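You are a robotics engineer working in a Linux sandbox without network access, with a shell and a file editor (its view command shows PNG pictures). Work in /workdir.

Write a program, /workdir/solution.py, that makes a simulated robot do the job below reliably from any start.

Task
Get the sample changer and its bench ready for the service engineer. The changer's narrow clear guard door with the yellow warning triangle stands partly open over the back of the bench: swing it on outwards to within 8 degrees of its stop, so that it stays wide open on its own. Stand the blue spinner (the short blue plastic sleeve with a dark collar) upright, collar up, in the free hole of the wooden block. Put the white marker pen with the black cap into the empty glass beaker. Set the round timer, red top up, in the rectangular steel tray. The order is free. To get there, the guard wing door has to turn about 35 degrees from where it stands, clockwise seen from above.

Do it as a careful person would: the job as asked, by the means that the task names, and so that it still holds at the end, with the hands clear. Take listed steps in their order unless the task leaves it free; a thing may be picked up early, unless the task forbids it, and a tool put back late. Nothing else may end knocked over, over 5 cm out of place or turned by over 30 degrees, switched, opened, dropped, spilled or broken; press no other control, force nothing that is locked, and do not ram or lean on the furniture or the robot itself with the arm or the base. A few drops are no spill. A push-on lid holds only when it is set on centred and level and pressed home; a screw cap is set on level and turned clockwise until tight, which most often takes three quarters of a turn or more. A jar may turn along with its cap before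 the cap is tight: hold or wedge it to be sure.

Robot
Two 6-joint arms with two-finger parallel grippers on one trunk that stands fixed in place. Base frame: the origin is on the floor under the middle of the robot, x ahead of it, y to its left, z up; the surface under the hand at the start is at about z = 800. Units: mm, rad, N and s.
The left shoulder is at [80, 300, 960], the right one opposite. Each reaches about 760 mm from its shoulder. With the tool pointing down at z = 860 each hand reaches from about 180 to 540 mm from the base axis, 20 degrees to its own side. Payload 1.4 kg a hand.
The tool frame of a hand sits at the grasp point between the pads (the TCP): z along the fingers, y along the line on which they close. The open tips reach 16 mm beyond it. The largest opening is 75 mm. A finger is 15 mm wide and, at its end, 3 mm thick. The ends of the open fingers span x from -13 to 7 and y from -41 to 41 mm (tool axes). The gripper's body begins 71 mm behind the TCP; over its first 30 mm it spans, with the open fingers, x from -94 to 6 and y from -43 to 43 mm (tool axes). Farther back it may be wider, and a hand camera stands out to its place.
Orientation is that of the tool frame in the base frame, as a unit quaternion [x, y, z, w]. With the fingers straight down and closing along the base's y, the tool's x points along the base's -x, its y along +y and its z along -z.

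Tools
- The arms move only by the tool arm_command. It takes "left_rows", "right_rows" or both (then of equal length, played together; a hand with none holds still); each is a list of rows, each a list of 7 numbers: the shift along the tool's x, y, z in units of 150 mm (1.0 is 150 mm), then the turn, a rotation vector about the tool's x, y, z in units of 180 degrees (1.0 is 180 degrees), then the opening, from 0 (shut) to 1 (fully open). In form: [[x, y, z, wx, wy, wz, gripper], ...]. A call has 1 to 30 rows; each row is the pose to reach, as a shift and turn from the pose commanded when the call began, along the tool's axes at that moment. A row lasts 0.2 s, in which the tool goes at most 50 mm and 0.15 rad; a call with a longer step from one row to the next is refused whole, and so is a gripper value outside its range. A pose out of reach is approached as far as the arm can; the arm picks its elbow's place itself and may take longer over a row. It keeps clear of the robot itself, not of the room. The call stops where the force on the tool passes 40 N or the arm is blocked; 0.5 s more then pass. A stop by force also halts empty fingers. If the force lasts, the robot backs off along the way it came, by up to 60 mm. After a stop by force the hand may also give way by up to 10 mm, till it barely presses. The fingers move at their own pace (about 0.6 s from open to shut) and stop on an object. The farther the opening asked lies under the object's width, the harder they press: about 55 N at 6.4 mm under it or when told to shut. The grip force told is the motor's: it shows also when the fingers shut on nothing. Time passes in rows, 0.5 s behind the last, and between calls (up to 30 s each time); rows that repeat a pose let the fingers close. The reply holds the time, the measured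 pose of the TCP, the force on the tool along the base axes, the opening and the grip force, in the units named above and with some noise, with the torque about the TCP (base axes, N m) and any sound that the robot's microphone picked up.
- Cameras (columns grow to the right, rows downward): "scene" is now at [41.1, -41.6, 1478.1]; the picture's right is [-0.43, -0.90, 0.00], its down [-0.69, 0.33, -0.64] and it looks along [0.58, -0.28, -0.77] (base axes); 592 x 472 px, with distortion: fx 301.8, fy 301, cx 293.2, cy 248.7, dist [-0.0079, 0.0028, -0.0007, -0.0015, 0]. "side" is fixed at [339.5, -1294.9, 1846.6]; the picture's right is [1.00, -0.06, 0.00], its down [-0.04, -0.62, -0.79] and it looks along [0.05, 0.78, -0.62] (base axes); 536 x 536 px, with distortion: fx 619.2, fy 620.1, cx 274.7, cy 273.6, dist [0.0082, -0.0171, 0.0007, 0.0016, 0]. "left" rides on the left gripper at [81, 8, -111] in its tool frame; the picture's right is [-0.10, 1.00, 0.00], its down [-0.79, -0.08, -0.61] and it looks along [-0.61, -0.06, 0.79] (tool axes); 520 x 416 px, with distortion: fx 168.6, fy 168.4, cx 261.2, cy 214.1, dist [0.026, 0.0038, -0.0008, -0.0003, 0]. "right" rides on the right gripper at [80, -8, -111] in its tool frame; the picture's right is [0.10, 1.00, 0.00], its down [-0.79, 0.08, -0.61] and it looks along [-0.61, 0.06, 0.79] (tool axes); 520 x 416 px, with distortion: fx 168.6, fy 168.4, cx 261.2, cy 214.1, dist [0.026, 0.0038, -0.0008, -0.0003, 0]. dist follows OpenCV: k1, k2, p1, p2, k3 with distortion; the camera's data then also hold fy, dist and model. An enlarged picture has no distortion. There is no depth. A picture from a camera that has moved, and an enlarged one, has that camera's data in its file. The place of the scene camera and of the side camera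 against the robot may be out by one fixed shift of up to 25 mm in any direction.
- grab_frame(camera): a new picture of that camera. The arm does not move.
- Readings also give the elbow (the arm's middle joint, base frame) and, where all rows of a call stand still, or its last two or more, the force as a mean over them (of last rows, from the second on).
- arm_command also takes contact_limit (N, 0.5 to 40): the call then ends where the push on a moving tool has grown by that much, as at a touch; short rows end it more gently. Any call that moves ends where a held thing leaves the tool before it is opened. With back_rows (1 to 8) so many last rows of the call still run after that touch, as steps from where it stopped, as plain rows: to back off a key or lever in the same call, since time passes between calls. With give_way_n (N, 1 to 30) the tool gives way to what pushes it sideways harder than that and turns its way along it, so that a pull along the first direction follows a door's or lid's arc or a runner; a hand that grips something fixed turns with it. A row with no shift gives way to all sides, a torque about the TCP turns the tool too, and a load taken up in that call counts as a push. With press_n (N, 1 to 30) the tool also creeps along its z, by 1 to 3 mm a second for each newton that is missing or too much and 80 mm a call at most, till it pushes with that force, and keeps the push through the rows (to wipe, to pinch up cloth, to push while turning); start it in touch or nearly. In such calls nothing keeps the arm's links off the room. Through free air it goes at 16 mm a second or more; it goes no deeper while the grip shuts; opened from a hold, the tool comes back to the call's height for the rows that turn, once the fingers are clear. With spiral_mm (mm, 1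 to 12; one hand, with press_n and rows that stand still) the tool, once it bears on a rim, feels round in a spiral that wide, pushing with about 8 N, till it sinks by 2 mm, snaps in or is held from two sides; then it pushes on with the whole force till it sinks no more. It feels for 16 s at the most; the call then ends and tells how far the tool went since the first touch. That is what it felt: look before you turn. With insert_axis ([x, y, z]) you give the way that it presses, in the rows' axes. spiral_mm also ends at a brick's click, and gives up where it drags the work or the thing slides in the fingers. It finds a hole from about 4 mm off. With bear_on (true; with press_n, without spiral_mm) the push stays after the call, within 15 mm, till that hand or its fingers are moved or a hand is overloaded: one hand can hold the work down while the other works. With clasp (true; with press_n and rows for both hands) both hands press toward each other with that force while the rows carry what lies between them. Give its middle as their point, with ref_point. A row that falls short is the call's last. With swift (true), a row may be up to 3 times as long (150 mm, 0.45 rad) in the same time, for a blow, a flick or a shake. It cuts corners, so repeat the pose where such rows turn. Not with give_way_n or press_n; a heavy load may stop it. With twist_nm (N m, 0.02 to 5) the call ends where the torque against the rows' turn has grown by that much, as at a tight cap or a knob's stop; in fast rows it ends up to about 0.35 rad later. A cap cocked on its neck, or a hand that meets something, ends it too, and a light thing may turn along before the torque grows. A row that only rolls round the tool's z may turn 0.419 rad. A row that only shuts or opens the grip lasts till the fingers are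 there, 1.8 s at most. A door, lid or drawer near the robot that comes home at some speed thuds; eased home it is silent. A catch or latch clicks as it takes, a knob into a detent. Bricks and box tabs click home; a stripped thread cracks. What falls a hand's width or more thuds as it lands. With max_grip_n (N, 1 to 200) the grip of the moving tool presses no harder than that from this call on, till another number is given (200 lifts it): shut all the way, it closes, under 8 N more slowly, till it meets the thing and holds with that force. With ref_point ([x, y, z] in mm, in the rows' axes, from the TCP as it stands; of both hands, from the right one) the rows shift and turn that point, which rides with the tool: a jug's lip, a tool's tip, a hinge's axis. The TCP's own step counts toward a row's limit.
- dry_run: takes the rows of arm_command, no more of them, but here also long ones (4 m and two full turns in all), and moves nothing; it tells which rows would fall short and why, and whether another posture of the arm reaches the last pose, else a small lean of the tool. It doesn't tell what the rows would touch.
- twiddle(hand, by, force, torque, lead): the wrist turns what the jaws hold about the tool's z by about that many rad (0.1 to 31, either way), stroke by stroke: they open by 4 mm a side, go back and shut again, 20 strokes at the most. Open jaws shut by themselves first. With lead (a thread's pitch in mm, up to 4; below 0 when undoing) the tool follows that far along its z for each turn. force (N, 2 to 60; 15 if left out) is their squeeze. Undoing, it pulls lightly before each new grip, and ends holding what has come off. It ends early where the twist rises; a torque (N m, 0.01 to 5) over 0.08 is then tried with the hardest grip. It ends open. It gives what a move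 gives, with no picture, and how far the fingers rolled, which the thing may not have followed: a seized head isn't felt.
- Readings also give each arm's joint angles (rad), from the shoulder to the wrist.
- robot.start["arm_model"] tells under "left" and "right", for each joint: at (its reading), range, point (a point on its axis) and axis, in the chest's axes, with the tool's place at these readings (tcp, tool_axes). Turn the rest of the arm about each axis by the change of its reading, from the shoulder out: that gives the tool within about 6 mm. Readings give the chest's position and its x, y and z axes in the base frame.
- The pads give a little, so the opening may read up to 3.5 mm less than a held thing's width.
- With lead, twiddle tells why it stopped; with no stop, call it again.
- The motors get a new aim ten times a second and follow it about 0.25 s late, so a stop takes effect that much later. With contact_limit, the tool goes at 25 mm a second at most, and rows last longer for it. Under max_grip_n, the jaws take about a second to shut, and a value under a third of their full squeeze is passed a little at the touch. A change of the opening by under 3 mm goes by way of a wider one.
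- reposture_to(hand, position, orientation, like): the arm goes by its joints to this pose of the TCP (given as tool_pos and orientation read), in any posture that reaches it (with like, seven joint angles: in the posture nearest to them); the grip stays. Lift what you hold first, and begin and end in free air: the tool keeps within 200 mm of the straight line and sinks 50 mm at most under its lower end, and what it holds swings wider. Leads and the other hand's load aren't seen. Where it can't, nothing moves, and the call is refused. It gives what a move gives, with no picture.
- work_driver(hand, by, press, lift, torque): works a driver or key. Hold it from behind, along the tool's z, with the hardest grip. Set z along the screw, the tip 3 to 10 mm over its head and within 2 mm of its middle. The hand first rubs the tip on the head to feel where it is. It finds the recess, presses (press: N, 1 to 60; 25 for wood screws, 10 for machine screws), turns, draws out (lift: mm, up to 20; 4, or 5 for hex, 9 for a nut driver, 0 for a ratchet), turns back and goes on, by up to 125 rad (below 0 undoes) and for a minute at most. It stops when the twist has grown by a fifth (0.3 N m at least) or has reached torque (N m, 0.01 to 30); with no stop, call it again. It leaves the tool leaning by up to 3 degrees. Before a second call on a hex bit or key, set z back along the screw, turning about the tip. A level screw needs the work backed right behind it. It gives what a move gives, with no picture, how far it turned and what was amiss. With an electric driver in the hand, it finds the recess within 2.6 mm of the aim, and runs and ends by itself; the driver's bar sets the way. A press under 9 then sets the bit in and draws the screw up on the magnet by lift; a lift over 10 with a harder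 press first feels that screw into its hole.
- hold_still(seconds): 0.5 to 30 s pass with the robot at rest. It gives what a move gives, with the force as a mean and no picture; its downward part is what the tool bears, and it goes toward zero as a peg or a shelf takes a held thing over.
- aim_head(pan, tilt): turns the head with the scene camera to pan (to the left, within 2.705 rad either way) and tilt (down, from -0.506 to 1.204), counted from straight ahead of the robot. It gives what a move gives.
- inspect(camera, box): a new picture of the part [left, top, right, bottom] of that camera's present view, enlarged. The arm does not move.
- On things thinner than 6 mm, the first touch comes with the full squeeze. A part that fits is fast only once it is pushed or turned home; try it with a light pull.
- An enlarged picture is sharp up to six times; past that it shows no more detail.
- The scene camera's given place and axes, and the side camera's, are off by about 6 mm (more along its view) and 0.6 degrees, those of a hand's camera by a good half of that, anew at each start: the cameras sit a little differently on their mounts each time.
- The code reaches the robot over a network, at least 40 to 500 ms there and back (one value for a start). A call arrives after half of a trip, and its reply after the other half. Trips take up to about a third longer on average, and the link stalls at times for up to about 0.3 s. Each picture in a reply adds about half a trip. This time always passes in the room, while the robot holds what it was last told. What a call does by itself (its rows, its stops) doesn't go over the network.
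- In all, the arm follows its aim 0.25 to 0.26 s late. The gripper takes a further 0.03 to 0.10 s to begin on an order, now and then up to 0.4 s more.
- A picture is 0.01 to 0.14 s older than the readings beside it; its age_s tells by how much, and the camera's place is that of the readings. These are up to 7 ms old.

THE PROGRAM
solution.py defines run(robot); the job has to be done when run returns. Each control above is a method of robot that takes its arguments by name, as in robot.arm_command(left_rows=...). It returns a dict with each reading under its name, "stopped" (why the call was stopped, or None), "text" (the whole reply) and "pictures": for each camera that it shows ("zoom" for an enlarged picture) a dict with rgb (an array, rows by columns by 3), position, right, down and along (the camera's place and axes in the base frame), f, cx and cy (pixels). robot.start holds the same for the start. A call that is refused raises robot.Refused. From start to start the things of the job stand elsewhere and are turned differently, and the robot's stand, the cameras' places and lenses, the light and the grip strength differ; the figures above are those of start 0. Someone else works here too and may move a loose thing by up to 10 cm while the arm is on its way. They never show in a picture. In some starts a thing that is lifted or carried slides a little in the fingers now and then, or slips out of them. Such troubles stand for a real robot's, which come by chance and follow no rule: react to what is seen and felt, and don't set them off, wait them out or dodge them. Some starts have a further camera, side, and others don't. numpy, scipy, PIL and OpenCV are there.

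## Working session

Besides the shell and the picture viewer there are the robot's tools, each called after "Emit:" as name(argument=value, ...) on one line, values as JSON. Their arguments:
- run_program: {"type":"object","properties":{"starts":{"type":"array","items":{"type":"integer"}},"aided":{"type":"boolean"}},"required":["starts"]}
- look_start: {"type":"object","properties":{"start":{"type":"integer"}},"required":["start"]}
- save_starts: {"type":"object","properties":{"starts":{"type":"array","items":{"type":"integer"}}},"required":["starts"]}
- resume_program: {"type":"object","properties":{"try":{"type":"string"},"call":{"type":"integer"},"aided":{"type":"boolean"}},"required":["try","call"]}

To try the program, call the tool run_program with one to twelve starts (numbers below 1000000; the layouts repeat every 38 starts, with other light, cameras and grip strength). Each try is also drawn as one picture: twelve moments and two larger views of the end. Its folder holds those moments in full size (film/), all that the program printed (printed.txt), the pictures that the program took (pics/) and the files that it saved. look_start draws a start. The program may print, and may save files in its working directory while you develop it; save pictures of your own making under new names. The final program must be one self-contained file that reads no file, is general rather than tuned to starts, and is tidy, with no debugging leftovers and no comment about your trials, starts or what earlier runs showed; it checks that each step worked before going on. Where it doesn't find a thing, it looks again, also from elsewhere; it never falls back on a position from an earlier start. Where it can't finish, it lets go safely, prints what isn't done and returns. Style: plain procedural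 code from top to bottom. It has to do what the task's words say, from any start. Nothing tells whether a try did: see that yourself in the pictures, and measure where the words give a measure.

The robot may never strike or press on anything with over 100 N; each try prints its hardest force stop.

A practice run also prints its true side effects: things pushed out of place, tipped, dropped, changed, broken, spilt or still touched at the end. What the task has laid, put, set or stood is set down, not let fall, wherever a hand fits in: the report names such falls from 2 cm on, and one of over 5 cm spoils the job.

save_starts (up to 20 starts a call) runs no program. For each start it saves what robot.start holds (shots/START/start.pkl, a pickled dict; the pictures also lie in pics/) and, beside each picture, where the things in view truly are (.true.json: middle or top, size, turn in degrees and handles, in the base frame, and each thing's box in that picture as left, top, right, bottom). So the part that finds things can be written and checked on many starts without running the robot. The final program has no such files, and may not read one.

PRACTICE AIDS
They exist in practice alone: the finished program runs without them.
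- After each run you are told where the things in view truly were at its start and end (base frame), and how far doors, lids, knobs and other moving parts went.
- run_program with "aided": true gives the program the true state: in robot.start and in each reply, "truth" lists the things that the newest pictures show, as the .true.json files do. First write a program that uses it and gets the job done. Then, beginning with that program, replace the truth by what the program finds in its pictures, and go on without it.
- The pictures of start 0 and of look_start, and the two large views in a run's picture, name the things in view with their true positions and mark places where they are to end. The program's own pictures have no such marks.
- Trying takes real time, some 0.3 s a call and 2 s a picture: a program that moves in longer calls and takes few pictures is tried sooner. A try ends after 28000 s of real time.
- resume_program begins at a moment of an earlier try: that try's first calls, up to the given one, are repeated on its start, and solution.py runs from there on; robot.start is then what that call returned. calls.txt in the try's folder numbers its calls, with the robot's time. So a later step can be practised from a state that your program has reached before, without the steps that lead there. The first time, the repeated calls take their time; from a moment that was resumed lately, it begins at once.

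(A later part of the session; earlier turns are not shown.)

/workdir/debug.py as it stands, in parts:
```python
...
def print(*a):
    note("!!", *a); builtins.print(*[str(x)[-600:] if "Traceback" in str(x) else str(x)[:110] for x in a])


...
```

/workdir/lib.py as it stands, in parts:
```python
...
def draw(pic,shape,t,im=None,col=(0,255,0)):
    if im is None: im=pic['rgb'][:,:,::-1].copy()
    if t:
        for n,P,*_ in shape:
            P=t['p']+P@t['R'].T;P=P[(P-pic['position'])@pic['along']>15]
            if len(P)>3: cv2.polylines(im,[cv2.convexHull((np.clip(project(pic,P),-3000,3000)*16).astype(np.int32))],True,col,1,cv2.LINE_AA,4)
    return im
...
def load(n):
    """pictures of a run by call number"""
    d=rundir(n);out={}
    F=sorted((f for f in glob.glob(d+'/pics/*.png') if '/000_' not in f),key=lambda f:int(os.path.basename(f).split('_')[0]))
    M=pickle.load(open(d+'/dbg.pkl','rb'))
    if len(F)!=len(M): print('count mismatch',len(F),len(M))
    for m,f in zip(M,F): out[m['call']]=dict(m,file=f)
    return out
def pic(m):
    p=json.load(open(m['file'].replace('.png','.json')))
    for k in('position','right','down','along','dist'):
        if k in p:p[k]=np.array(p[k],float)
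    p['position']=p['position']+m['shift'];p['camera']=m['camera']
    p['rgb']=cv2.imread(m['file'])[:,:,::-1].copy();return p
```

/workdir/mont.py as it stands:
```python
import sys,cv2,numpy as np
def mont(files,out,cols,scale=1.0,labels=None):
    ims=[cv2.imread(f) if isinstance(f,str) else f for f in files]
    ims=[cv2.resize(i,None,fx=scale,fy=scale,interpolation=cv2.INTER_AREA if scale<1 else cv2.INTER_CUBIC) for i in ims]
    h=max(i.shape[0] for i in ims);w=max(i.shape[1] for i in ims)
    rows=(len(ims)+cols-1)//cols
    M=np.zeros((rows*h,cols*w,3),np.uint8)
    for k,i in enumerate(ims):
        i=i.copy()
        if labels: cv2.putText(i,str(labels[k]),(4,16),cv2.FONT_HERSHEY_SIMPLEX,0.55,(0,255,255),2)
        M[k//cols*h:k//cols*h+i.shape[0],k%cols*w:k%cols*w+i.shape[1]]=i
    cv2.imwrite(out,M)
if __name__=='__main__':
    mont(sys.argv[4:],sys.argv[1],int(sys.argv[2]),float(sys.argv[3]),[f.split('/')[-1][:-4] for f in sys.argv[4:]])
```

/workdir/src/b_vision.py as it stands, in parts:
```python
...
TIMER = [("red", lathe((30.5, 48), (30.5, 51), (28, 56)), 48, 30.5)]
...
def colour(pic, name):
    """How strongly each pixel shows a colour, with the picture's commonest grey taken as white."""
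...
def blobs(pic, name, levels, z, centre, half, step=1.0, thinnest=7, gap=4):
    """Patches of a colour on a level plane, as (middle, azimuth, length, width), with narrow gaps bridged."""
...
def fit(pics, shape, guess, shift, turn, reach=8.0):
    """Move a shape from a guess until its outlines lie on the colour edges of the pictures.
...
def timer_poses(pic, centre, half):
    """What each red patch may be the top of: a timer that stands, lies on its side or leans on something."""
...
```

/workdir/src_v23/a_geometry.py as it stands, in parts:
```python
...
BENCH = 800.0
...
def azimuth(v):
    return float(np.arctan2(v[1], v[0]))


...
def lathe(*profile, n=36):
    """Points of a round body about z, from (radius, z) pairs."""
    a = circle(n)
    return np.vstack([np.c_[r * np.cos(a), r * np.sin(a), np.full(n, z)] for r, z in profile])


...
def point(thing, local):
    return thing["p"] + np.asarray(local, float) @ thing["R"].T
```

Emit:
run_program(starts=[391,44,99,350,433,220], aided=true)

```text
start 391: the program ran to its end; ended at 112 s after 84 calls; force stops 0; side effects: none; picture: runs/026_start391/film.png
truly, at the start (base frame, mm): guard wing door middle [761.0, 92.0, 1194.0], turned to 65.0 degrees (shut 0.0, open 100.0); spare spinner middle [313.0, 151.0, 811.0], turned -90.0 degrees; free spinner block hole top [520.0, 60.0, 806.0], turned -90.0 degrees; marker pen middle [270.0, 270.0, 809.0], turned -90.0 degrees; lab beaker middle [390.0, 257.0, 847.0], turned -147.0 degrees; kitchen timer middle [378.0, 15.0, 817.0], turned -92.0 degrees; parts tray middle [346.0, -314.0, 812.0], turned 10.0 degrees; vial cap middle [535.0, -278.0, 861.0], turned -90.0 degrees; sample vial middle [535.0, -278.0, 834.0], turned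 -90.0 degrees; vial cap middle [535.0, -232.0, 861.0], turned -90.0 degrees; sample vial middle [535.0, -232.0, 834.0], turned -90.0 degrees; vial cap middle [535.0, -186.0, 861.0], turned -90.0 degrees; vial rack middle [560.0, -255.0, 812.0], turned -90.0 degrees; sample vial middle [535.0, -186.0, 834.0], turned -90.0 degrees; vial cap middle [585.0, -278.0, 861.0], turned -90.0 degrees; sample vial middle [585.0, -278.0, 834.0], turned -90.0 degrees
truly, at the end (base frame, mm): guard wing door middle [761.0, 92.0, 1194.0], turned to 65.0 degrees (shut 0.0, open 100.0); spare spinner middle [313.0, 151.0, 811.0], turned -90.0 degrees; free spinner block hole top [520.0, 60.0, 806.0], turned -90.0 degrees; marker pen middle [270.0, 270.0, 809.0], turned -90.0 degrees; lab beaker middle [390.0, 257.0, 847.0], turned -147.0 degrees; kitchen timer middle [359.0, -312.0, 821.0], turned 43.0 degrees; parts tray middle [346.0, -313.0, 812.0], turned 10.0 degrees
truly, parts that move: guard wing door turns from 0 (shut) to 100 (open) degrees: 65 at the start, 65 to 65 on the way, 65 at the end; dial turns from 0 (shut) to 355 (open) degrees: 0 at the start, 0 to 0.3 on the way, 0.3 at the end
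timer: test drop
All done.

start 44: the program ran to its end; ended at 190 s after 161 calls; force stops 0; side effects: none; picture: runs/026_start44/film.png
truly, at the start (base frame, mm): guard wing door middle [761.0, -108.0, 1194.0], turned to 65.0 degrees (shut 0.0, open 100.0); spare spinner middle [313.0, -49.0, 811.0], turned -90.0 degrees; free spinner block hole top [520.0, -140.0, 806.0], turned -90.0 degrees; marker pen middle [270.0, 70.0, 809.0], turned -90.0 degrees; lab beaker middle [431.0, 14.0, 847.0], turned -168.0 degrees; kitchen timer middle [257.0, -138.0, 817.0], turned -54.0 degrees; parts tray middle [354.0, -366.0, 812.0], turned 96.0 degrees; filled blue-capped tube middle [505.0, 294.0, 895.0], turned -90.0 degrees; filled red-capped tube middle [505.0, 326.0, 895.0], turned -90.0 degrees; filled green-capped tube middle [505.0, 262.0, 895.0], turned -90.0 degrees; filled yellow-capped tube middle [505.0, 230.0, 895.0], turned -90.0 degrees; tube rack middle [505.0, 230.0, 835.0], turned -90.0 degrees; depth gauge middle [530.0, -260.0, 865.0], turned -90.0 degrees; tube cap middle [505.0, 294.0, 982.0], turned -90.0 degrees; empty white-capped tube middle [505.0, 198.0, 895.0], turned -90.0 degrees; tube cap middle [505.0, 326.0, 982.0], turned -90.0 degrees
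truly, at the end (base frame, mm): guard wing door middle [761.0, -108.0, 1194.0], turned to 65.0 degrees (shut 0.0, open 100.0); spare spinner middle [313.0, -49.0, 811.0], turned -90.0 degrees; free spinner block hole top [520.0, -140.0, 806.0], turned -90.0 degrees; marker pen middle [270.0, 70.0, 809.0], turned -90.0 degrees; lab beaker middle [431.0, 14.0, 847.0], turned -168.0 degrees; kitchen timer middle [332.0, -385.0, 821.0], turned 64.0 degrees; parts tray middle [354.0, -366.0, 812.0], turned 96.0 degrees; dial middle [332.0, -385.0, 852.0], turned to 7.0 degrees (shut 0.0, open 355.0)
truly, parts that move: guard wing door turns from 0 (shut) to 100 (open) degrees: 65 at the start, 65 to 65 on the way, 65 at the end; dial turns from 0 (shut) to 355 (open) degrees: 0 at the start, 0 to 12.2 on the way, 7 at the end; top bench drawer slides from 0 (shut) to 380 (open) mm: 0 at the start, 0 to 0 on the way, 0 at the end
timer: test drop
All done.

start 99: the program ran to its end; ended at 192 s after 188 calls; force stops 0; side effects: timer tipped; kitchen timer was let fall 3 cm into its place; picture: runs/026_start99/film.png
truly, at the start (base frame, mm): guard wing door middle [811.0, -108.0, 1194.0], turned to 65.0 degrees (shut 0.0, open 100.0); spare spinner middle [363.0, -49.0, 811.0], turned -90.0 degrees; free spinner block hole top [570.0, -140.0, 806.0], turned -90.0 degrees; marker pen middle [320.0, 70.0, 809.0], turned -90.0 degrees; lab beaker middle [451.0, 103.0, 847.0], turned 174.0 degrees; kitchen timer middle [406.0, -275.0, 817.0], turned -81.0 degrees; parts tray middle [358.0, -471.0, 812.0], turned -68.0 degrees; dial middle [406.0, -275.0, 848.0], turned to 0.0 degrees (shut 0.0, open 355.0); filled blue-capped tube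 middle [555.0, 294.0, 895.0], turned -90.0 degrees; filled red-capped tube middle [555.0, 326.0, 895.0], turned -90.0 degrees; filled green-capped tube middle [555.0, 262.0, 895.0], turned -90.0 degrees; filled yellow-capped tube middle [555.0, 230.0, 895.0], turned -90.0 degrees; tube rack middle [555.0, 230.0, 835.0], turned -90.0 degrees; tube cap middle [555.0, 294.0, 982.0], turned -90.0 degrees; tube cap middle [555.0, 326.0, 982.0], turned -90.0 degrees; empty white-capped tube middle [555.0, 198.0, 895.0], turned -90.0 degrees
truly, at the end (base frame, mm): guard wing door middle [811.0, -108.0, 1194.0], turned to 65.0 degrees (shut 0.0, open 100.0); spare spinner middle [363.0, -49.0, 811.0], turned -90.0 degrees; free spinner block hole top [570.0, -140.0, 806.0], turned -90.0 degrees; marker pen middle [320.0, 70.0, 809.0], turned -90.0 degrees; lab beaker middle [451.0, 103.0, 847.0], turned 174.0 degrees; kitchen timer middle [410.0, -357.0, 832.0], turned -86.0 degrees; parts tray middle [358.0, -471.0, 812.0], turned -68.0 degrees
truly, parts that move: guard wing door turns from 0 (shut) to 100 (open) degrees: 65 at the start, 65 to 65 on the way, 65 at the end; dial turns from 0 (shut) to 355 (open) degrees: 0 at the start, 0 to 0.4 on the way, 0.1 at the end
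timer: it slid in the fingers
timer: it slipped from the fingers
Not done: timer

start 350: the program ran to its end; ended at 117 s after 95 calls; force stops 0; side effects: none; picture: runs/026_start350/film.png
truly, at the start (base frame, mm): guard wing door middle [761.0, -108.0, 1194.0], turned to 65.0 degrees (shut 0.0, open 100.0); spare spinner middle [313.0, -49.0, 811.0], turned -90.0 degrees; free spinner block hole top [520.0, -140.0, 806.0], turned -90.0 degrees; marker pen middle [270.0, 70.0, 809.0], turned -90.0 degrees; lab beaker middle [420.0, 12.0, 847.0], turned -55.0 degrees; kitchen timer middle [308.0, -198.0, 817.0], turned 91.0 degrees; parts tray middle [364.0, -428.0, 812.0], turned 75.0 degrees; filled blue-capped tube middle [505.0, 294.0, 895.0], turned -90.0 degrees; filled red-capped tube middle [505.0, 326.0, 895.0], turned -90.0 degrees; filled green-capped tube middle [505.0, 262.0, 895.0], turned -90.0 degrees; filled yellow-capped tube middle [505.0, 230.0, 895.0], turned -90.0 degrees; tube rack middle [505.0, 230.0, 835.0], turned -90.0 degrees; dial middle [308.0, -198.0, 848.0], turned to 0.0 degrees (shut 0.0, open 355.0); depth gauge middle [530.0, -260.0, 865.0], turned -90.0 degrees; tube cap middle [505.0, 326.0, 982.0], turned -90.0 degrees; empty white-capped tube middle [505.0, 198.0, 895.0], turned -90.0 degrees
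truly, at the end (base frame, mm): guard wing door middle [761.0, -108.0, 1194.0], turned to 65.0 degrees (shut 0.0, open 100.0); spare spinner middle [313.0, -49.0, 811.0], turned -90.0 degrees; free spinner block hole top [520.0, -140.0, 806.0], turned -90.0 degrees; marker pen middle [270.0, 70.0, 809.0], turned -90.0 degrees; lab beaker middle [420.0, 12.0, 847.0], turned -55.0 degrees; kitchen timer middle [357.0, -423.0, 821.0], turned 24.0 degrees; parts tray middle [363.0, -426.0, 812.0], turned 76.0 degrees; dial middle [357.0, -423.0, 852.0], turned to 0.0 degrees (shut 0.0, open 355.0)
truly, parts that move: guard wing door turns from 0 (shut) to 100 (open) degrees: 65 at the start, 65 to 65 on the way, 65 at the end; dial turns from 0 (shut) to 355 (open) degrees: 0 at the start, 0 to 0 on the way, 0 at the end
timer: it is not where it was seen
timer: test drop
All done.

start 433: the program ran to its end; ended at 148 s after 154 calls; force stops 0; side effects: none; picture: runs/026_start433/film.png
truly, at the start (base frame, mm): guard wing door middle [811.0, -108.0, 1194.0], turned to 65.0 degrees (shut 0.0, open 100.0); spare spinner middle [363.0, -49.0, 811.0], turned -90.0 degrees; free spinner block hole top [570.0, -140.0, 806.0], turned -90.0 degrees; marker pen middle [320.0, 70.0, 809.0], turned -90.0 degrees; lab beaker middle [409.0, 53.0, 847.0], turned 59.0 degrees; kitchen timer middle [409.0, -190.0, 817.0], turned 31.0 degrees; parts tray middle [358.0, -435.0, 812.0], turned -149.0 degrees; dial middle [409.0, -190.0, 848.0], turned to 0.0 degrees (shut 0.0, open 355.0); filled blue-capped tube middle [555.0, 294.0, 895.0], turned -90.0 degrees; filled red-capped tube middle [555.0, 326.0, 895.0], turned -90.0 degrees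; filled green-capped tube middle [555.0, 262.0, 895.0], turned -90.0 degrees; filled yellow-capped tube middle [555.0, 230.0, 895.0], turned -90.0 degrees; tube rack middle [555.0, 230.0, 835.0], turned -90.0 degrees; empty white-capped tube middle [555.0, 198.0, 895.0], turned -90.0 degrees; depth gauge middle [580.0, -260.0, 865.0], turned -90.0 degrees; tube cap middle [555.0, 230.0, 982.0], turned -90.0 degrees
truly, at the end (base frame, mm): guard wing door middle [811.0, -108.0, 1194.0], turned to 65.0 degrees (shut 0.0, open 100.0); spare spinner middle [363.0, -49.0, 811.0], turned -90.0 degrees; free spinner block hole top [570.0, -140.0, 806.0], turned -90.0 degrees; marker pen middle [320.0, 70.0, 809.0], turned -90.0 degrees; lab beaker middle [409.0, 53.0, 847.0], turned 59.0 degrees; kitchen timer middle [367.0, -417.0, 821.0], turned -129.0 degrees; parts tray middle [357.0, -433.0, 812.0], turned -148.0 degrees; dial middle [367.0, -417.0, 852.0], turned to -0.0 degrees (shut 0.0, open 355.0)
truly, parts that move: guard wing door turns from 0 (shut) to 100 (open) degrees: 65 at the start, 65 to 65 on the way, 65 at the end; dial turns from 0 (shut) to 355 (open) degrees: 0 at the start, 0 to 1.3 on the way, -0 at the end
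timer: test drop
All done.

start 220: the program ran to its end; ended at 325 s after 227 calls; force stops 0; side effects: parts tray was pushed out of place; picture: runs/026_start220/film.png
truly, at the start (base frame, mm): guard wing door middle [761.0, -108.0, 1194.0], turned to 65.0 degrees (shut 0.0, open 100.0); spare spinner middle [313.0, -49.0, 811.0], turned -90.0 degrees; free spinner block hole top [520.0, -140.0, 806.0], turned -90.0 degrees; marker pen middle [270.0, 70.0, 809.0], turned -90.0 degrees; lab beaker middle [399.0, 68.0, 847.0], turned -152.0 degrees; kitchen timer middle [391.0, -132.0, 817.0], turned 53.0 degrees; parts tray middle [332.0, -386.0, 812.0], turned 58.0 degrees; filled blue-capped tube middle [505.0, 294.0, 895.0], turned -90.0 degrees; filled green-capped tube middle [505.0, 262.0, 895.0], turned -90.0 degrees; filled yellow-capped tube middle [505.0, 230.0, 895.0], turned -90.0 degrees; tube rack middle [505.0, 230.0, 835.0], turned -90.0 degrees; depth gauge middle [530.0, -260.0, 865.0], turned -90.0 degrees; empty white-capped tube middle [505.0, 198.0, 895.0], turned -90.0 degrees; tube cap middle [505.0, 262.0, 982.0], turned -90.0 degrees; tube cap middle [505.0, 230.0, 982.0], turned -90.0 degrees; vial cap middle [535.0, -386.0, 861.0], turned -90.0 degrees
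truly, at the end (base frame, mm): guard wing door middle [761.0, -108.0, 1194.0], turned to 65.0 degrees (shut 0.0, open 100.0); spare spinner middle [313.0, -49.0, 811.0], turned -90.0 degrees; free spinner block hole top [520.0, -140.0, 806.0], turned -90.0 degrees; marker pen middle [270.0, 70.0, 809.0], turned -90.0 degrees; lab beaker middle [399.0, 68.0, 847.0], turned -152.0 degrees; kitchen timer middle [305.0, -592.0, 821.0], turned 141.0 degrees; parts tray middle [311.0, -582.0, 812.0], turned -38.0 degrees; dial middle [305.0, -592.0, 852.0], turned to 0.3 degrees (shut 0.0, open 355.0)
truly, parts that move: guard wing door turns from 0 (shut) to 100 (open) degrees: 65 at the start, 65 to 65 on the way, 65 at the end; dial turns from 0 (shut) to 355 (open) degrees: 0 at the start, 0 to 0.3 on the way, 0.3 at the end; mixer switch turns from -12 (shut) to 12 (open) degrees: -12 at the start, -12 to -12 on the way, -12 at the end
timer: test drop
All done.
```

```bash
cd /workdir && ./L 26 99 | sed -n '11,60p' | grep -v "seen tray" | cut -c1-170; echo; ./L 26 220 | sed -n '17,80p'| cut -c1-170
```

```text
[21 19] plan (1.06 timer right (3.67 -0.30 0.00 0) None)
[25 34] far timer {p [ 407.8 -274.1  804.2] x [57.1  4.5  0.5] z [-0.5  0.2 57.3] s 0.98} shift [1.8 4.5 0. ]
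[28 37] near timer {p [ 407.4 -274.9  804.7] x [57.2  3.7  0.4] z [-0.5  0.3 57.3] s 1.00} [-0.3 -0.7  0.4]
[30 38] near timer {p [ 407.3 -276.   804.5] x [57.2  2.8  0.5] z [-0.5  0.2 57.3] s 1.00} [-0.2 -1.2 -0.2]
[31 41] grasp timer [ 407.2 -276.8  825.6] truth (406.00 -275.00 817.00)
[35 46] in hand timer [ -9.7   0.  -30.4] -17.02 -> [ 2.2  0.8 -6.3] [-15.4   0.7] (0.00 0.85)
!! timer: it slid in the fingers
[44 65] seen timer {p [ 407.2 -276.5  800. ] x [57.3 -0.7  0. ] z [-0.   0.  57.3] s 1.00} err [1.2 1.5]
[44 65] plan (1.06 timer right (3.93 -0.30 0.00 0) None)
[49 75] far timer {p [ 408.8 -275.9  804.3] x [57.3  0.7  0.6] z [-0.6  0.  57.3] s 1.00} shift [1.1 0.7 0. ]
[51 77] near timer {p [ 408.2 -276.4  804.5] x [57.3  0.6  0.7] z [-0.7  0.2 57.3] s 1.00} [-0.7 -0.4  0.2]
[53 79] near timer {p [ 408.  -276.6  804.5] x [57.3 -0.7  0.7] z [-0.7  0.2 57.3] s 1.00} [-0.3 -0.2  0. ]
[54 81] grasp timer [ 409.4 -275.4  826.8] truth (406.00 -278.00 817.00)
[58 86] in hand timer [ -7.   0. -30.] -16.79 -> [ -5.7   0.9 -28.9] [-17.3   0.5] (0.65 0.65)
[58 86] placing 1.17 22.50 0 50.37
        ['stopped in row 7 (right hand): the held thing left the tool; the commanded pose is now the measured one']
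!! timer: it slipped from the fingers
[83 112] seen timer None err None
[106 129] seen tipped timer None err None
[124 143] seen timer None err None
[147 160] seen tipped timer None err None
[165 174] seen timer None err None
[188 191] seen tipped timer None err None
!! Not done: timer

[37 56] placing 1.18 -30.00 0 50.37
!! timer: test drop
[50 75] seen tray {p [ 327.9 -381.6  800. ] x [32.  47.5  0. ] z [ 0.   0.  57.3] s 0.71} err [-4.1  4.4]
[67 93] seen timer None err None
[71 93] seen tipped timer {p [ 275.4 -427.2  831. ] x [ -0.    0.  -57.3] z [ 47.3 -32.3  -0. ] s 0.53} err [ 19.4 -11.8]
[71 93] plan (0.08 tipped timer right (0.00 0.00 0.00 0) {p [ 283.9 -534.2  831. ] x [  0.    0.  -57.3] z [-40.1 -41.   -0. ] s 0.53})
[75 103] far tipped timer {p [ 283.1 -427.8  831.3] x [ -0.5   0.3 -57.3] z [ 44.3 -36.3  -0.6] s 0.53} shift [ 6.6 -2.   0. ]
[77 106] near tipped timer {p [ 283.5 -428.   831.7] x [ -0.4  -0.  -57.3] z [ 44.  -36.7  -0.3] s 0.48} [ 0.3 -0.3  0.5]
[79 108] near tipped timer {p [ 283.6 -428.9  831.6] x [ -0.1  -0.4 -57.3] z [ 43.8 -37.    0.1] s 0.58} [ 0.1 -1.   0. ]
[80 111] grasp tipped timer [ 297.2 -442.   831.3] truth (289.00 -438.00 835.00)
[84 118] in hand tipped timer [-1.2 -0.  -0.3] -89.90 -> [-1.2 -0.  -0.3] [-89.9   0. ] (0.00 0.00)
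[101 144] seen tray {p [ 314.6 -577.6  800. ] x [-44.6  35.9   0. ] z [ 0.   0.  57.3] s 0.65} err [3.6 4.4]
[118 165] seen timer None err None
[129 176] seen tipped timer {p [ 287.7 -524.5  831. ] x [ -0.    0.  -57.3] z [-34.9 -45.5  -0. ] s 0.50} err [-10.7 -22.2]
[129 176] plan (0.03 tipped timer right (3.14 0.30 -0.30 1) {p [ 317.4 -380.3  831. ] x [  0.   -0.  -57.3] z [-2.5 57.2 -0. ] s 0.50})
[134 188] far tipped timer {p [ 279.  -528.2  836. ] x [ -4.2  -3.  -57.1] z [-39.5 -41.2   5.1] s 0.73} shift [-10.8  -1.8   0. ]
[137 191] near tipped timer {p [ 279.2 -528.8  836.9] x [ -4.   -2.7 -57.1] z [-40.3 -40.5   4.7] s 0.50} [-0.2 -0.4  0.7]
[139 193] near tipped timer {p [ 279.2 -528.8  838.3] x [ -3.8  -2.4 -57.1] z [-40.4 -40.4   4.4] s 0.48} [-0.1  0.   1.2]
[140 196] grasp tipped timer [ 262.3 -547.8  846.9] truth (274.00 -534.00 835.00)
[144 202] in hand tipped timer [-1.5 -0.   6.6] 76.85 -> [-5.2  0.1  8.9] [77.4  0.3] (0.87 0.87)
[158 232] seen tray {p [ 303.8 -579.4  800. ] x [-44.6  35.9   0. ] z [ 0.   0.  57.3] s 0.71} err [-7.2  2.6]
[175 250] seen timer None err None
[179 250] seen tipped timer {p [ 303.4 -380.2  831. ] x [  0.   -0.  -57.3] z [-6.6 56.9 -0. ] s 0.88} err [-9.2 25.5]
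[179 250] plan (1.16 tipped timer right (0.00 0.65 0.00 0) None)
[184 267] far tipped timer {p [ 307.4 -385.4  826.9] x [ -0.   -0.  -57.3] z [-2.6 57.2 -0. ] s 0.77} shift [ 5.4 -5.  -0. ]
[186 269] near tipped timer {p [ 305.7 -385.8  827.7] x [ -0.1   0.2 -57.3] z [-2.2 57.3  0.3] s 0.68} [-1.6 -0.5  0.9]
[189 272] near tipped timer {p [ 305.8 -384.9  827.4] x [ -0.2   0.4 -57.3] z [-2.4 57.2  0.4] s 0.63} [ 0.   0.9 -0.3]
[190 276] grasp tipped timer [ 304.8 -365.4  828.3] truth (308.00 -366.00 831.00)
[193 279] in hand tipped timer [-0.9 -0.   0.3] -52.26 -> [-5.4  0.3  3.4] [-53.7   0.3] (0.67 0.67)
[193 279] placing 1.12 -127.50 0 39.75
    dry: right hand would fall short: row 1 (row 1: joint 6 at its end (1 is at the shoulder); short by 167.0 mm and 2.059 rad; another posture of the arm reaches the las
[194 279] placing 1.12 -127.50 0.00 39.75
    dry: right hand would fall short: row 1 (row 1: joint 6 at its end (1 is at the shoulder); short by 167.0 mm and 2.059 rad; another posture of the arm reaches the las
[195 279] placing 1.12 -127.50 0 39.75
    dry: right hand would fall short: row 1 (row 1: joint 6 at its end (1 is at the shoulder); short by 167.0 mm and 2.059 rad; another posture of the arm reaches the las
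[196 279] placing 0.98 -135.00 0 39.77
    dry: right hand would fall short: row 1 (row 1: joint 6 at its end (1 is at the shoulder); short by 167.0 mm and 1.972 rad; another posture of the arm reaches the las
[197 279] placing 0.98 -135.00 0.00 39.77
    dry: right hand would fall short: row 1 (row 1: joint 6 at its end (1 is at the shoulder); short by 167.0 mm and 1.972 rad; another posture of the arm reaches the las
[198 279] placing 0.98 -135.00 0 39.77
    dry: right hand would fall short: row 1 (row 1: joint 6 at its end (1 is at the shoulder); short by 167.0 mm and 1.972 rad; another posture of the arm reaches the las
[199 279] placing 0.97 -120.00 0 39.79
    dry: right hand would fall short: row 1 (row 1: joint 6 at its end (1 is at the shoulder); short by 167.0 mm and 2.147 rad; another posture of the arm reaches the las
[200 279] placing 0.97 -120.00 0.00 39.79
    dry: right hand would fall short: row 1 (row 1: joint 6 at its end (1 is at the shoulder); short by 167.0 mm and 2.147 rad; another posture of the arm reaches the las
[201 279] placing 0.97 -120.00 0 39.79
    dry: right hand would fall short: row 1 (row 1: joint 6 at its end (1 is at the shoulder); short by 167.0 mm and 2.147 rad; another posture of the arm reaches the las
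[202 279] placing 0.74 -112.50 0 39.89
    dry: right hand would fall short: row 1 (row 1: joint 6 at its end (1 is at the shoulder); short by 166.0 mm and 2.234 rad; another posture of the arm reaches the las
[203 279] placing 0.74 -112.50 0.00 39.89
    dry: right hand would fall short: row 1 (row 1: joint 6 at its end (1 is at the shoulder); short by 166.0 mm and 2.234 rad; another posture of the arm reaches the las
[204 279] placing 0.74 -112.50 0 39.89
    dry: right hand would fall short: row 1 (row 1: joint 6 at its end (1 is at the shoulder); short by 166.0 mm and 2.234 rad; another posture of the arm reaches the las
[205 279] placing 0.74 37.50 0 39.85
[219 316] seen tray {p [ 309.2 -584.4  800. ] x [-44.6  35.9   0. ] z [ 0.   0.  57.3] s 0.67} err [-1.8 -2.4]
[223 316] seen timer {p [ 303.8 -600.6  800. ] x [57.3 -0.1  0. ] z [-0.   0.  57.3] s 0.97} err [-1.2 -8.6]
[226 322] seen tray {p [ 309.2 -584.4  800. ] x [-44.6  35.9   0. ] z [ 0.   0.  57.3] s 0.67} err [-1.8 -2.4]
[227 322] seen timer {p [ 303.9 -600.8  800. ] x [57.3 -0.2  0. ] z [-0.   0.  57.3] s 0.98} err [-1.1 -8.8]
!! All done.
```

```bash
cd /workdir && python3 - <<'EOF'
from lib import *
M=load((26,99));N=load((26,220))
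ks=[k for k in M if 63<k<72]; print(ks, M[max(M)]['truth']['kitchen timer'])
ims=[pic(M[ks[0]]),pic(M[ks[1]]),pic(N[50]),pic(N[79]),pic(N[84]),pic(N[101])]
ims=[cv2.resize(p['rgb'][:,:,::-1],(520,416)) for p in ims]
cv2.imwrite('v/a.png',np.vstack([np.hstack(ims[:3]),np.hstack(ims[3:])]))
EOF
sed -n '/grasp tipped timer \[ 297/,/seen tray/p' runs/026_start220/log.txt | cut -c1-170
```

```text
[66, 67, 68, 69, 71] {'name': 'kitchen timer', 'centre': [410.0, -357.0, 832.0], 'size': [62.0, 62.0, 34.0], 'yaw': -86.0, 'tilt': 46, 'foot_top_z': [796.0, 868.0]}
[80 111] grasp tipped timer [ 297.2 -442.   831.3] truth (289.00 -438.00 835.00)
    #81 mv r n4 to [ 297.2 -442.   831.3] err [-0.8 -0.4 -0.2] rot 0.4 F [-2.4  1.7  2.2] open 60.5  
    #82 mv r n3 to [ 296.4 -442.4  871.1] err [ -2.4   0.9 -11.8] rot 1.5 F [-2.8  0.8 -4.4] open 60.5  
    #83 mv r n1 to [ 296.4 -442.4  871.1] err [-0.6 -0.8 -0.1] rot 0.3 F [-2.8  1.1 -5.9] open 60.5  
[84 118] in hand tipped timer [-1.2 -0.  -0.3] -89.90 -> [-1.2 -0.  -0.3] [-89.9   0. ] (0.00 0.00)
[84 118] way room 27 lift 25 25
    #86 mv r n1 to [ 295.8 -443.2  896. ] err [ 0.1 -0.2 -0.6] rot 0.1 F [-0.6 -0.3 -5.8] open 60.5  
    #87 mv r n18 to [ 276.6 -550.5  896. ] err [-4.   2.7  2.5] rot 1.2 F [-2.9  3.8 -4.4] open 60.5  
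    #88 mv r n1 to [ 276.6 -550.5  871. ] err [ 4.  -5.7  7.5] rot 1.7 F [ 0.3 -1.3 -0.3] open 60.3  
    #89 mv r n1 to [ 276.6 -550.5  871. ] err [0.9 0.5 0.1] rot 0.5 F [-0.2  0.6  0.1] open 60.3  
    #90 mv r n1 to [ 277.5 -550.   791.1] err [ 1.2  0.  38.4] rot 0.2 F [-0.4  0.1  4.2] open 60.3 press 
    #91 mv r n4 to [ 278.7 -550.   829.5] err [ 1.1 -0.6 -1.9] rot 0.2 F [-1.3  1.4  2.4] open 75.0 {'max_grip_n': 200} 
    #92 mv r n4 to [ 279.8 -550.6  877.6] err [ -1.9   3.5 -10. ] rot 1.2 F [ 1.4 -2.8 -1.5] open 75.0  
    #93 mv r n1 to [ 279.8 -550.6  877.6] err [0.5 1.3 0.9] rot 0.4 F [-1.5  2.7 -1.8] open 75.0  
[93 139] way room 27 lift 50 0
    #95 mv r n2 to [ 280.3 -549.3  928.5] err [ 0.1 -0.7  1. ] rot 0.2 F [-0.1  0.3 -2.9] open 75.0  
    #96 mv r n11 to [  26.6 -557.4 1084.1] err [-2.7 -1.  -4. ] rot 1.0 F [ 2.  -1.7  1.9] open 75.0  
[101 144] seen tray {p [ 314.6 -577.6  800. ] x [-44.6  35.9   0. ] z [ 0.   0.  57.3] s 0.65} err [3.6 4.4]
```

View /workdir/v/a.png

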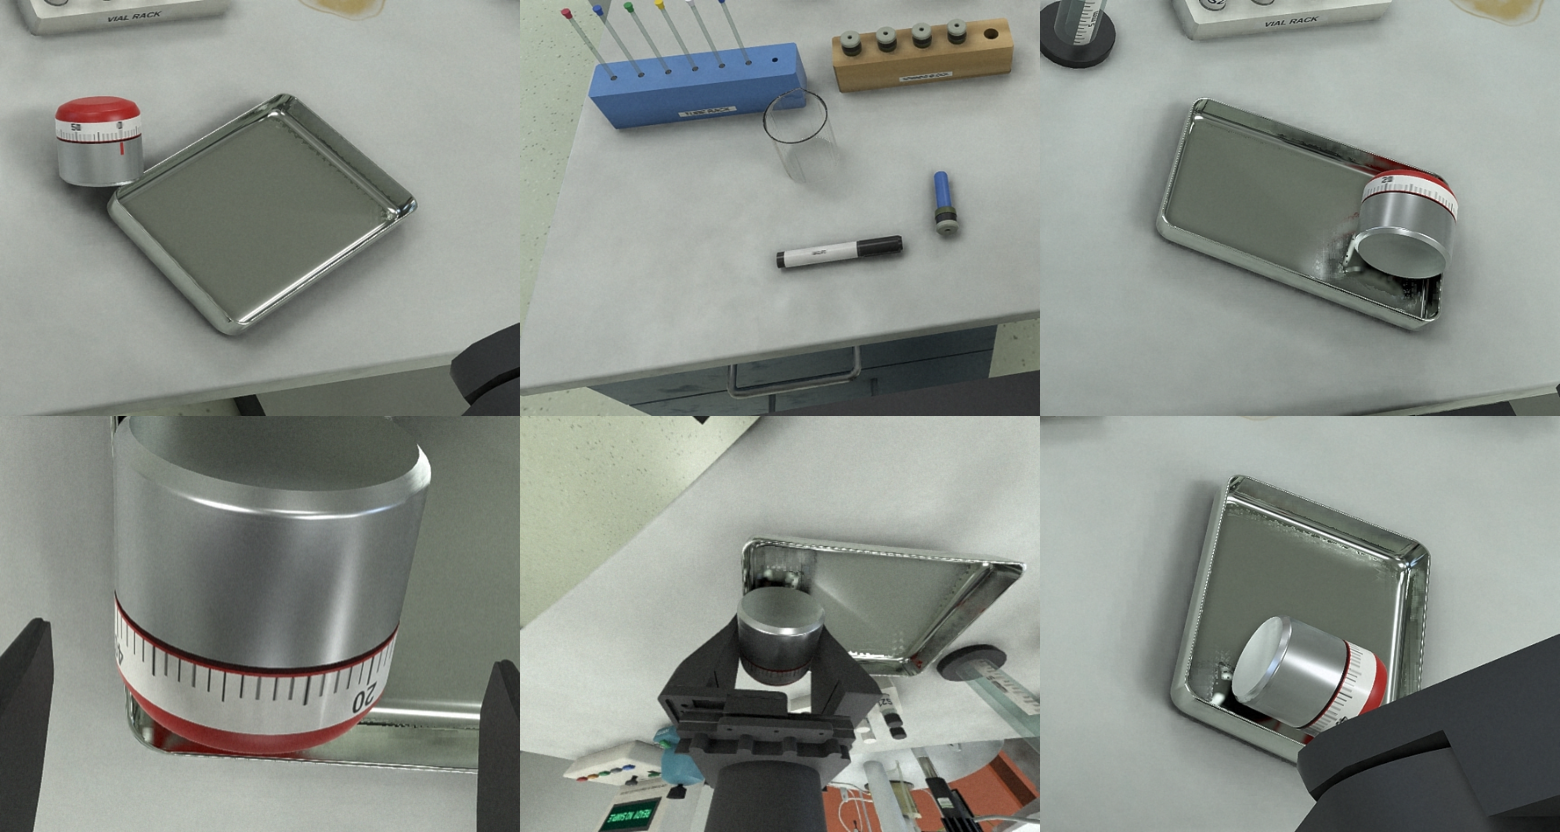

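```bash
cd /workdir && cat > t53.py <<'EOF'
from lib import *
M=load((26,99))
for k in (66,68,69):
    P=pic(M[k]);c=np.array([400,-360,800.])
    B=blobs(P, "red", (0.3,), BENCH + 53, c, 150, thinnest=3);print(k,B)
    T=sorted(timer_poses(P,c,150),key=lambda t:-t['score'])[:6]
    for t in T: print('  ',round(t['score'],2),point(t,[0,0,17]),np.degrees(azimuth(t['R'][:,2])).round(),np.degrees(np.arccos(t['R'][2,2])).round())
    if k==66:
        im=[]
        for t in T[:3]: im.append(cv2.resize(draw(P,TIMER,t)[80:230,30:200],None,fx=3,fy=3))
        im.append(cv2.resize(np.clip(colour(P,'red')*255,0,255).astype(np.uint8)[80:230,30:200,None].repeat(3,2),None,fx=3,fy=3))
        cv2.imwrite('v/a.png',np.hstack(im))
EOF
python3 t53.py
```

```text
66 [(array([ 441.2, -357.5,  853. ]), 1.5172276238716158, np.float64(59.0141770582916), np.float64(21.551512587086293))]
   0.5 [ 408.6 -351.1  840.9] 1.0 44.0
   0.35 [ 477.6 -376.3  831. ] 164.0 90.0
   0.27 [ 411.1 -352.4  831. ] -16.0 90.0
   0.25 [ 409.8 -362.4  831. ] -12.0 90.0
   0.25 [ 477.8 -383.6  831. ] 156.0 90.0
   0.23 [ 408.3 -352.1  838.6] -12.0 71.0
68 [(array([ 441.4, -357.5,  853. ]), 1.515982595869567, np.float64(58.66641097586235), np.float64(21.357823425119307))]
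   0.58 [ 409.1 -351.3  840.3] 1.0 45.0
   0.57 [ 407.9 -348.8  842.3] 0.0 44.0
   0.4 [ 477.  -377.3  831. ] 163.0 90.0
   0.38 [ 477.4 -376.5  831. ] 163.0 90.0
   0.32 [ 410.2 -361.5  831. ] -13.0 90.0
   0.32 [ 411.4 -353.7  831. ] -14.0 90.0
69 [(array([ 441.3, -357.6,  853. ]), 1.5162633370666063, np.float64(58.52469289159702), np.float64(20.961336531214766))]
   0.55 [ 407.7 -348.5  842.8] 0.0 44.0
   0.52 [ 409.2 -351.6  840.2] 1.0 45.0
   0.32 [ 410.5 -360.5  831. ] -15.0 90.0
   0.32 [ 411.4 -353.6  831. ] -14.0 90.0
   0.28 [ 479.5 -346.7  831. ] -175.0 90.0
   0.27 [ 463.8 -399.1  831. ] 139.0 90.0
```

View /workdir/v/a.png

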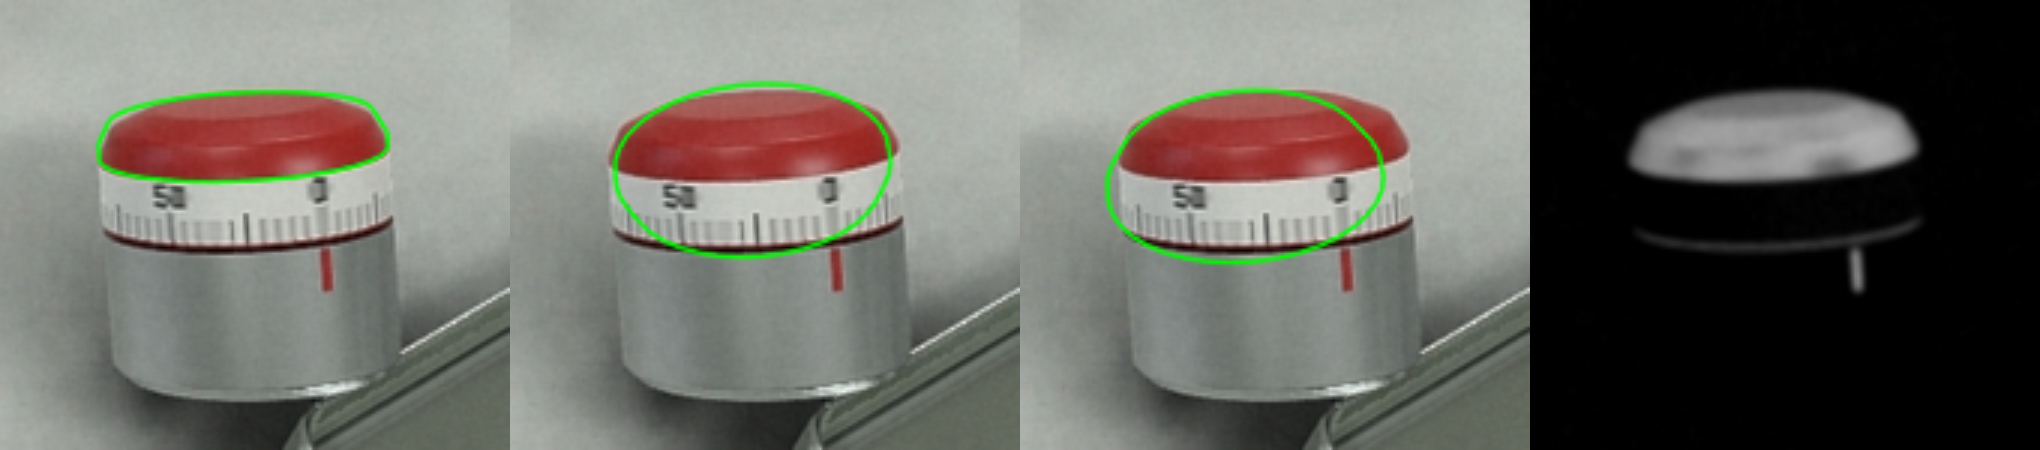

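```bash
cd /workdir && cat > t54.py <<'EOF'
from lib import *
import lib,itertools
C=[((26,99),66,[400,-360,800.]),((26,99),68,[400,-360,800.]),((26,220),50,[290,-430,800.]),((26,220),79,[290,-430,800.]),((25,391),50,[400,-270,800.]),((26,220),179,[305,-370,800.]),((26,220),186,[305,-370,800.]),((26,99),28,[407,-275,800.]),((26,99),21,[407,-275,800.])]
D=[]
for n,k,c in C:
    P=pic(load(n)[k]);t=max(timer_poses(P,np.array(c),100),key=lambda t:t['score']);D.append((P,t))
for prof in [((30.5, 48), (30.5, 51), (28, 56)),((30.5,48),(27.5,54),(20,57)),((30.5,48),(28,54),(20,58)),((30.5,48),(27,54),(18,57)),((30.5,48),(29,53),(22,57)),((30.5,48),(27.5,55),(20,58)),((30.5,48),(28,53),(20,56))]:
    S=[("red", lathe(*prof), 48, 30.5)]
    R=[fit([P],S,t,(8,8,8),0.1) for P,t in D]
    print(prof,[round(float(r['score']),2) for r in R],[round(float(r['p'][2]-t['p'][2]),1) for r,(P,t) in zip(R,D)][-2:])
EOF
python3 t54.py
```

```text
((30.5, 48), (30.5, 51), (28, 56)) [0.82, 0.87, 0.8, 0.55, 0.95, 0.92, 0.68, 1.0, 0.98] [-0.0, 6.6]
((30.5, 48), (27.5, 54), (20, 57)) [0.98, 0.98, 0.72, 0.65, 0.87, 0.83, 0.53, 0.9, 0.77] [2.8, 11.0]
((30.5, 48), (28, 54), (20, 58)) [0.98, 1.0, 0.75, 0.65, 0.87, 0.9, 0.65, 0.95, 0.83] [2.3, 10.3]
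((30.5, 48), (27, 54), (18, 57)) [0.97, 0.98, 0.73, 0.55, 0.8, 0.77, 0.45, 0.87, 0.72] [3.1, 11.3]
((30.5, 48), (29, 53), (22, 57)) [0.97, 0.98, 0.7, 0.67, 0.93, 0.87, 0.53, 1.0, 0.87] [2.1, 7.5]
((30.5, 48), (27.5, 55), (20, 58)) [0.98, 1.0, 0.77, 0.62, 0.87, 0.85, 0.67, 0.95, 0.83] [2.1, 10.4]
((30.5, 48), (28, 53), (20, 56)) [0.95, 0.98, 0.62, 0.5, 0.87, 0.83, 0.48, 0.92, 0.78] [3.0, 11.5]
```

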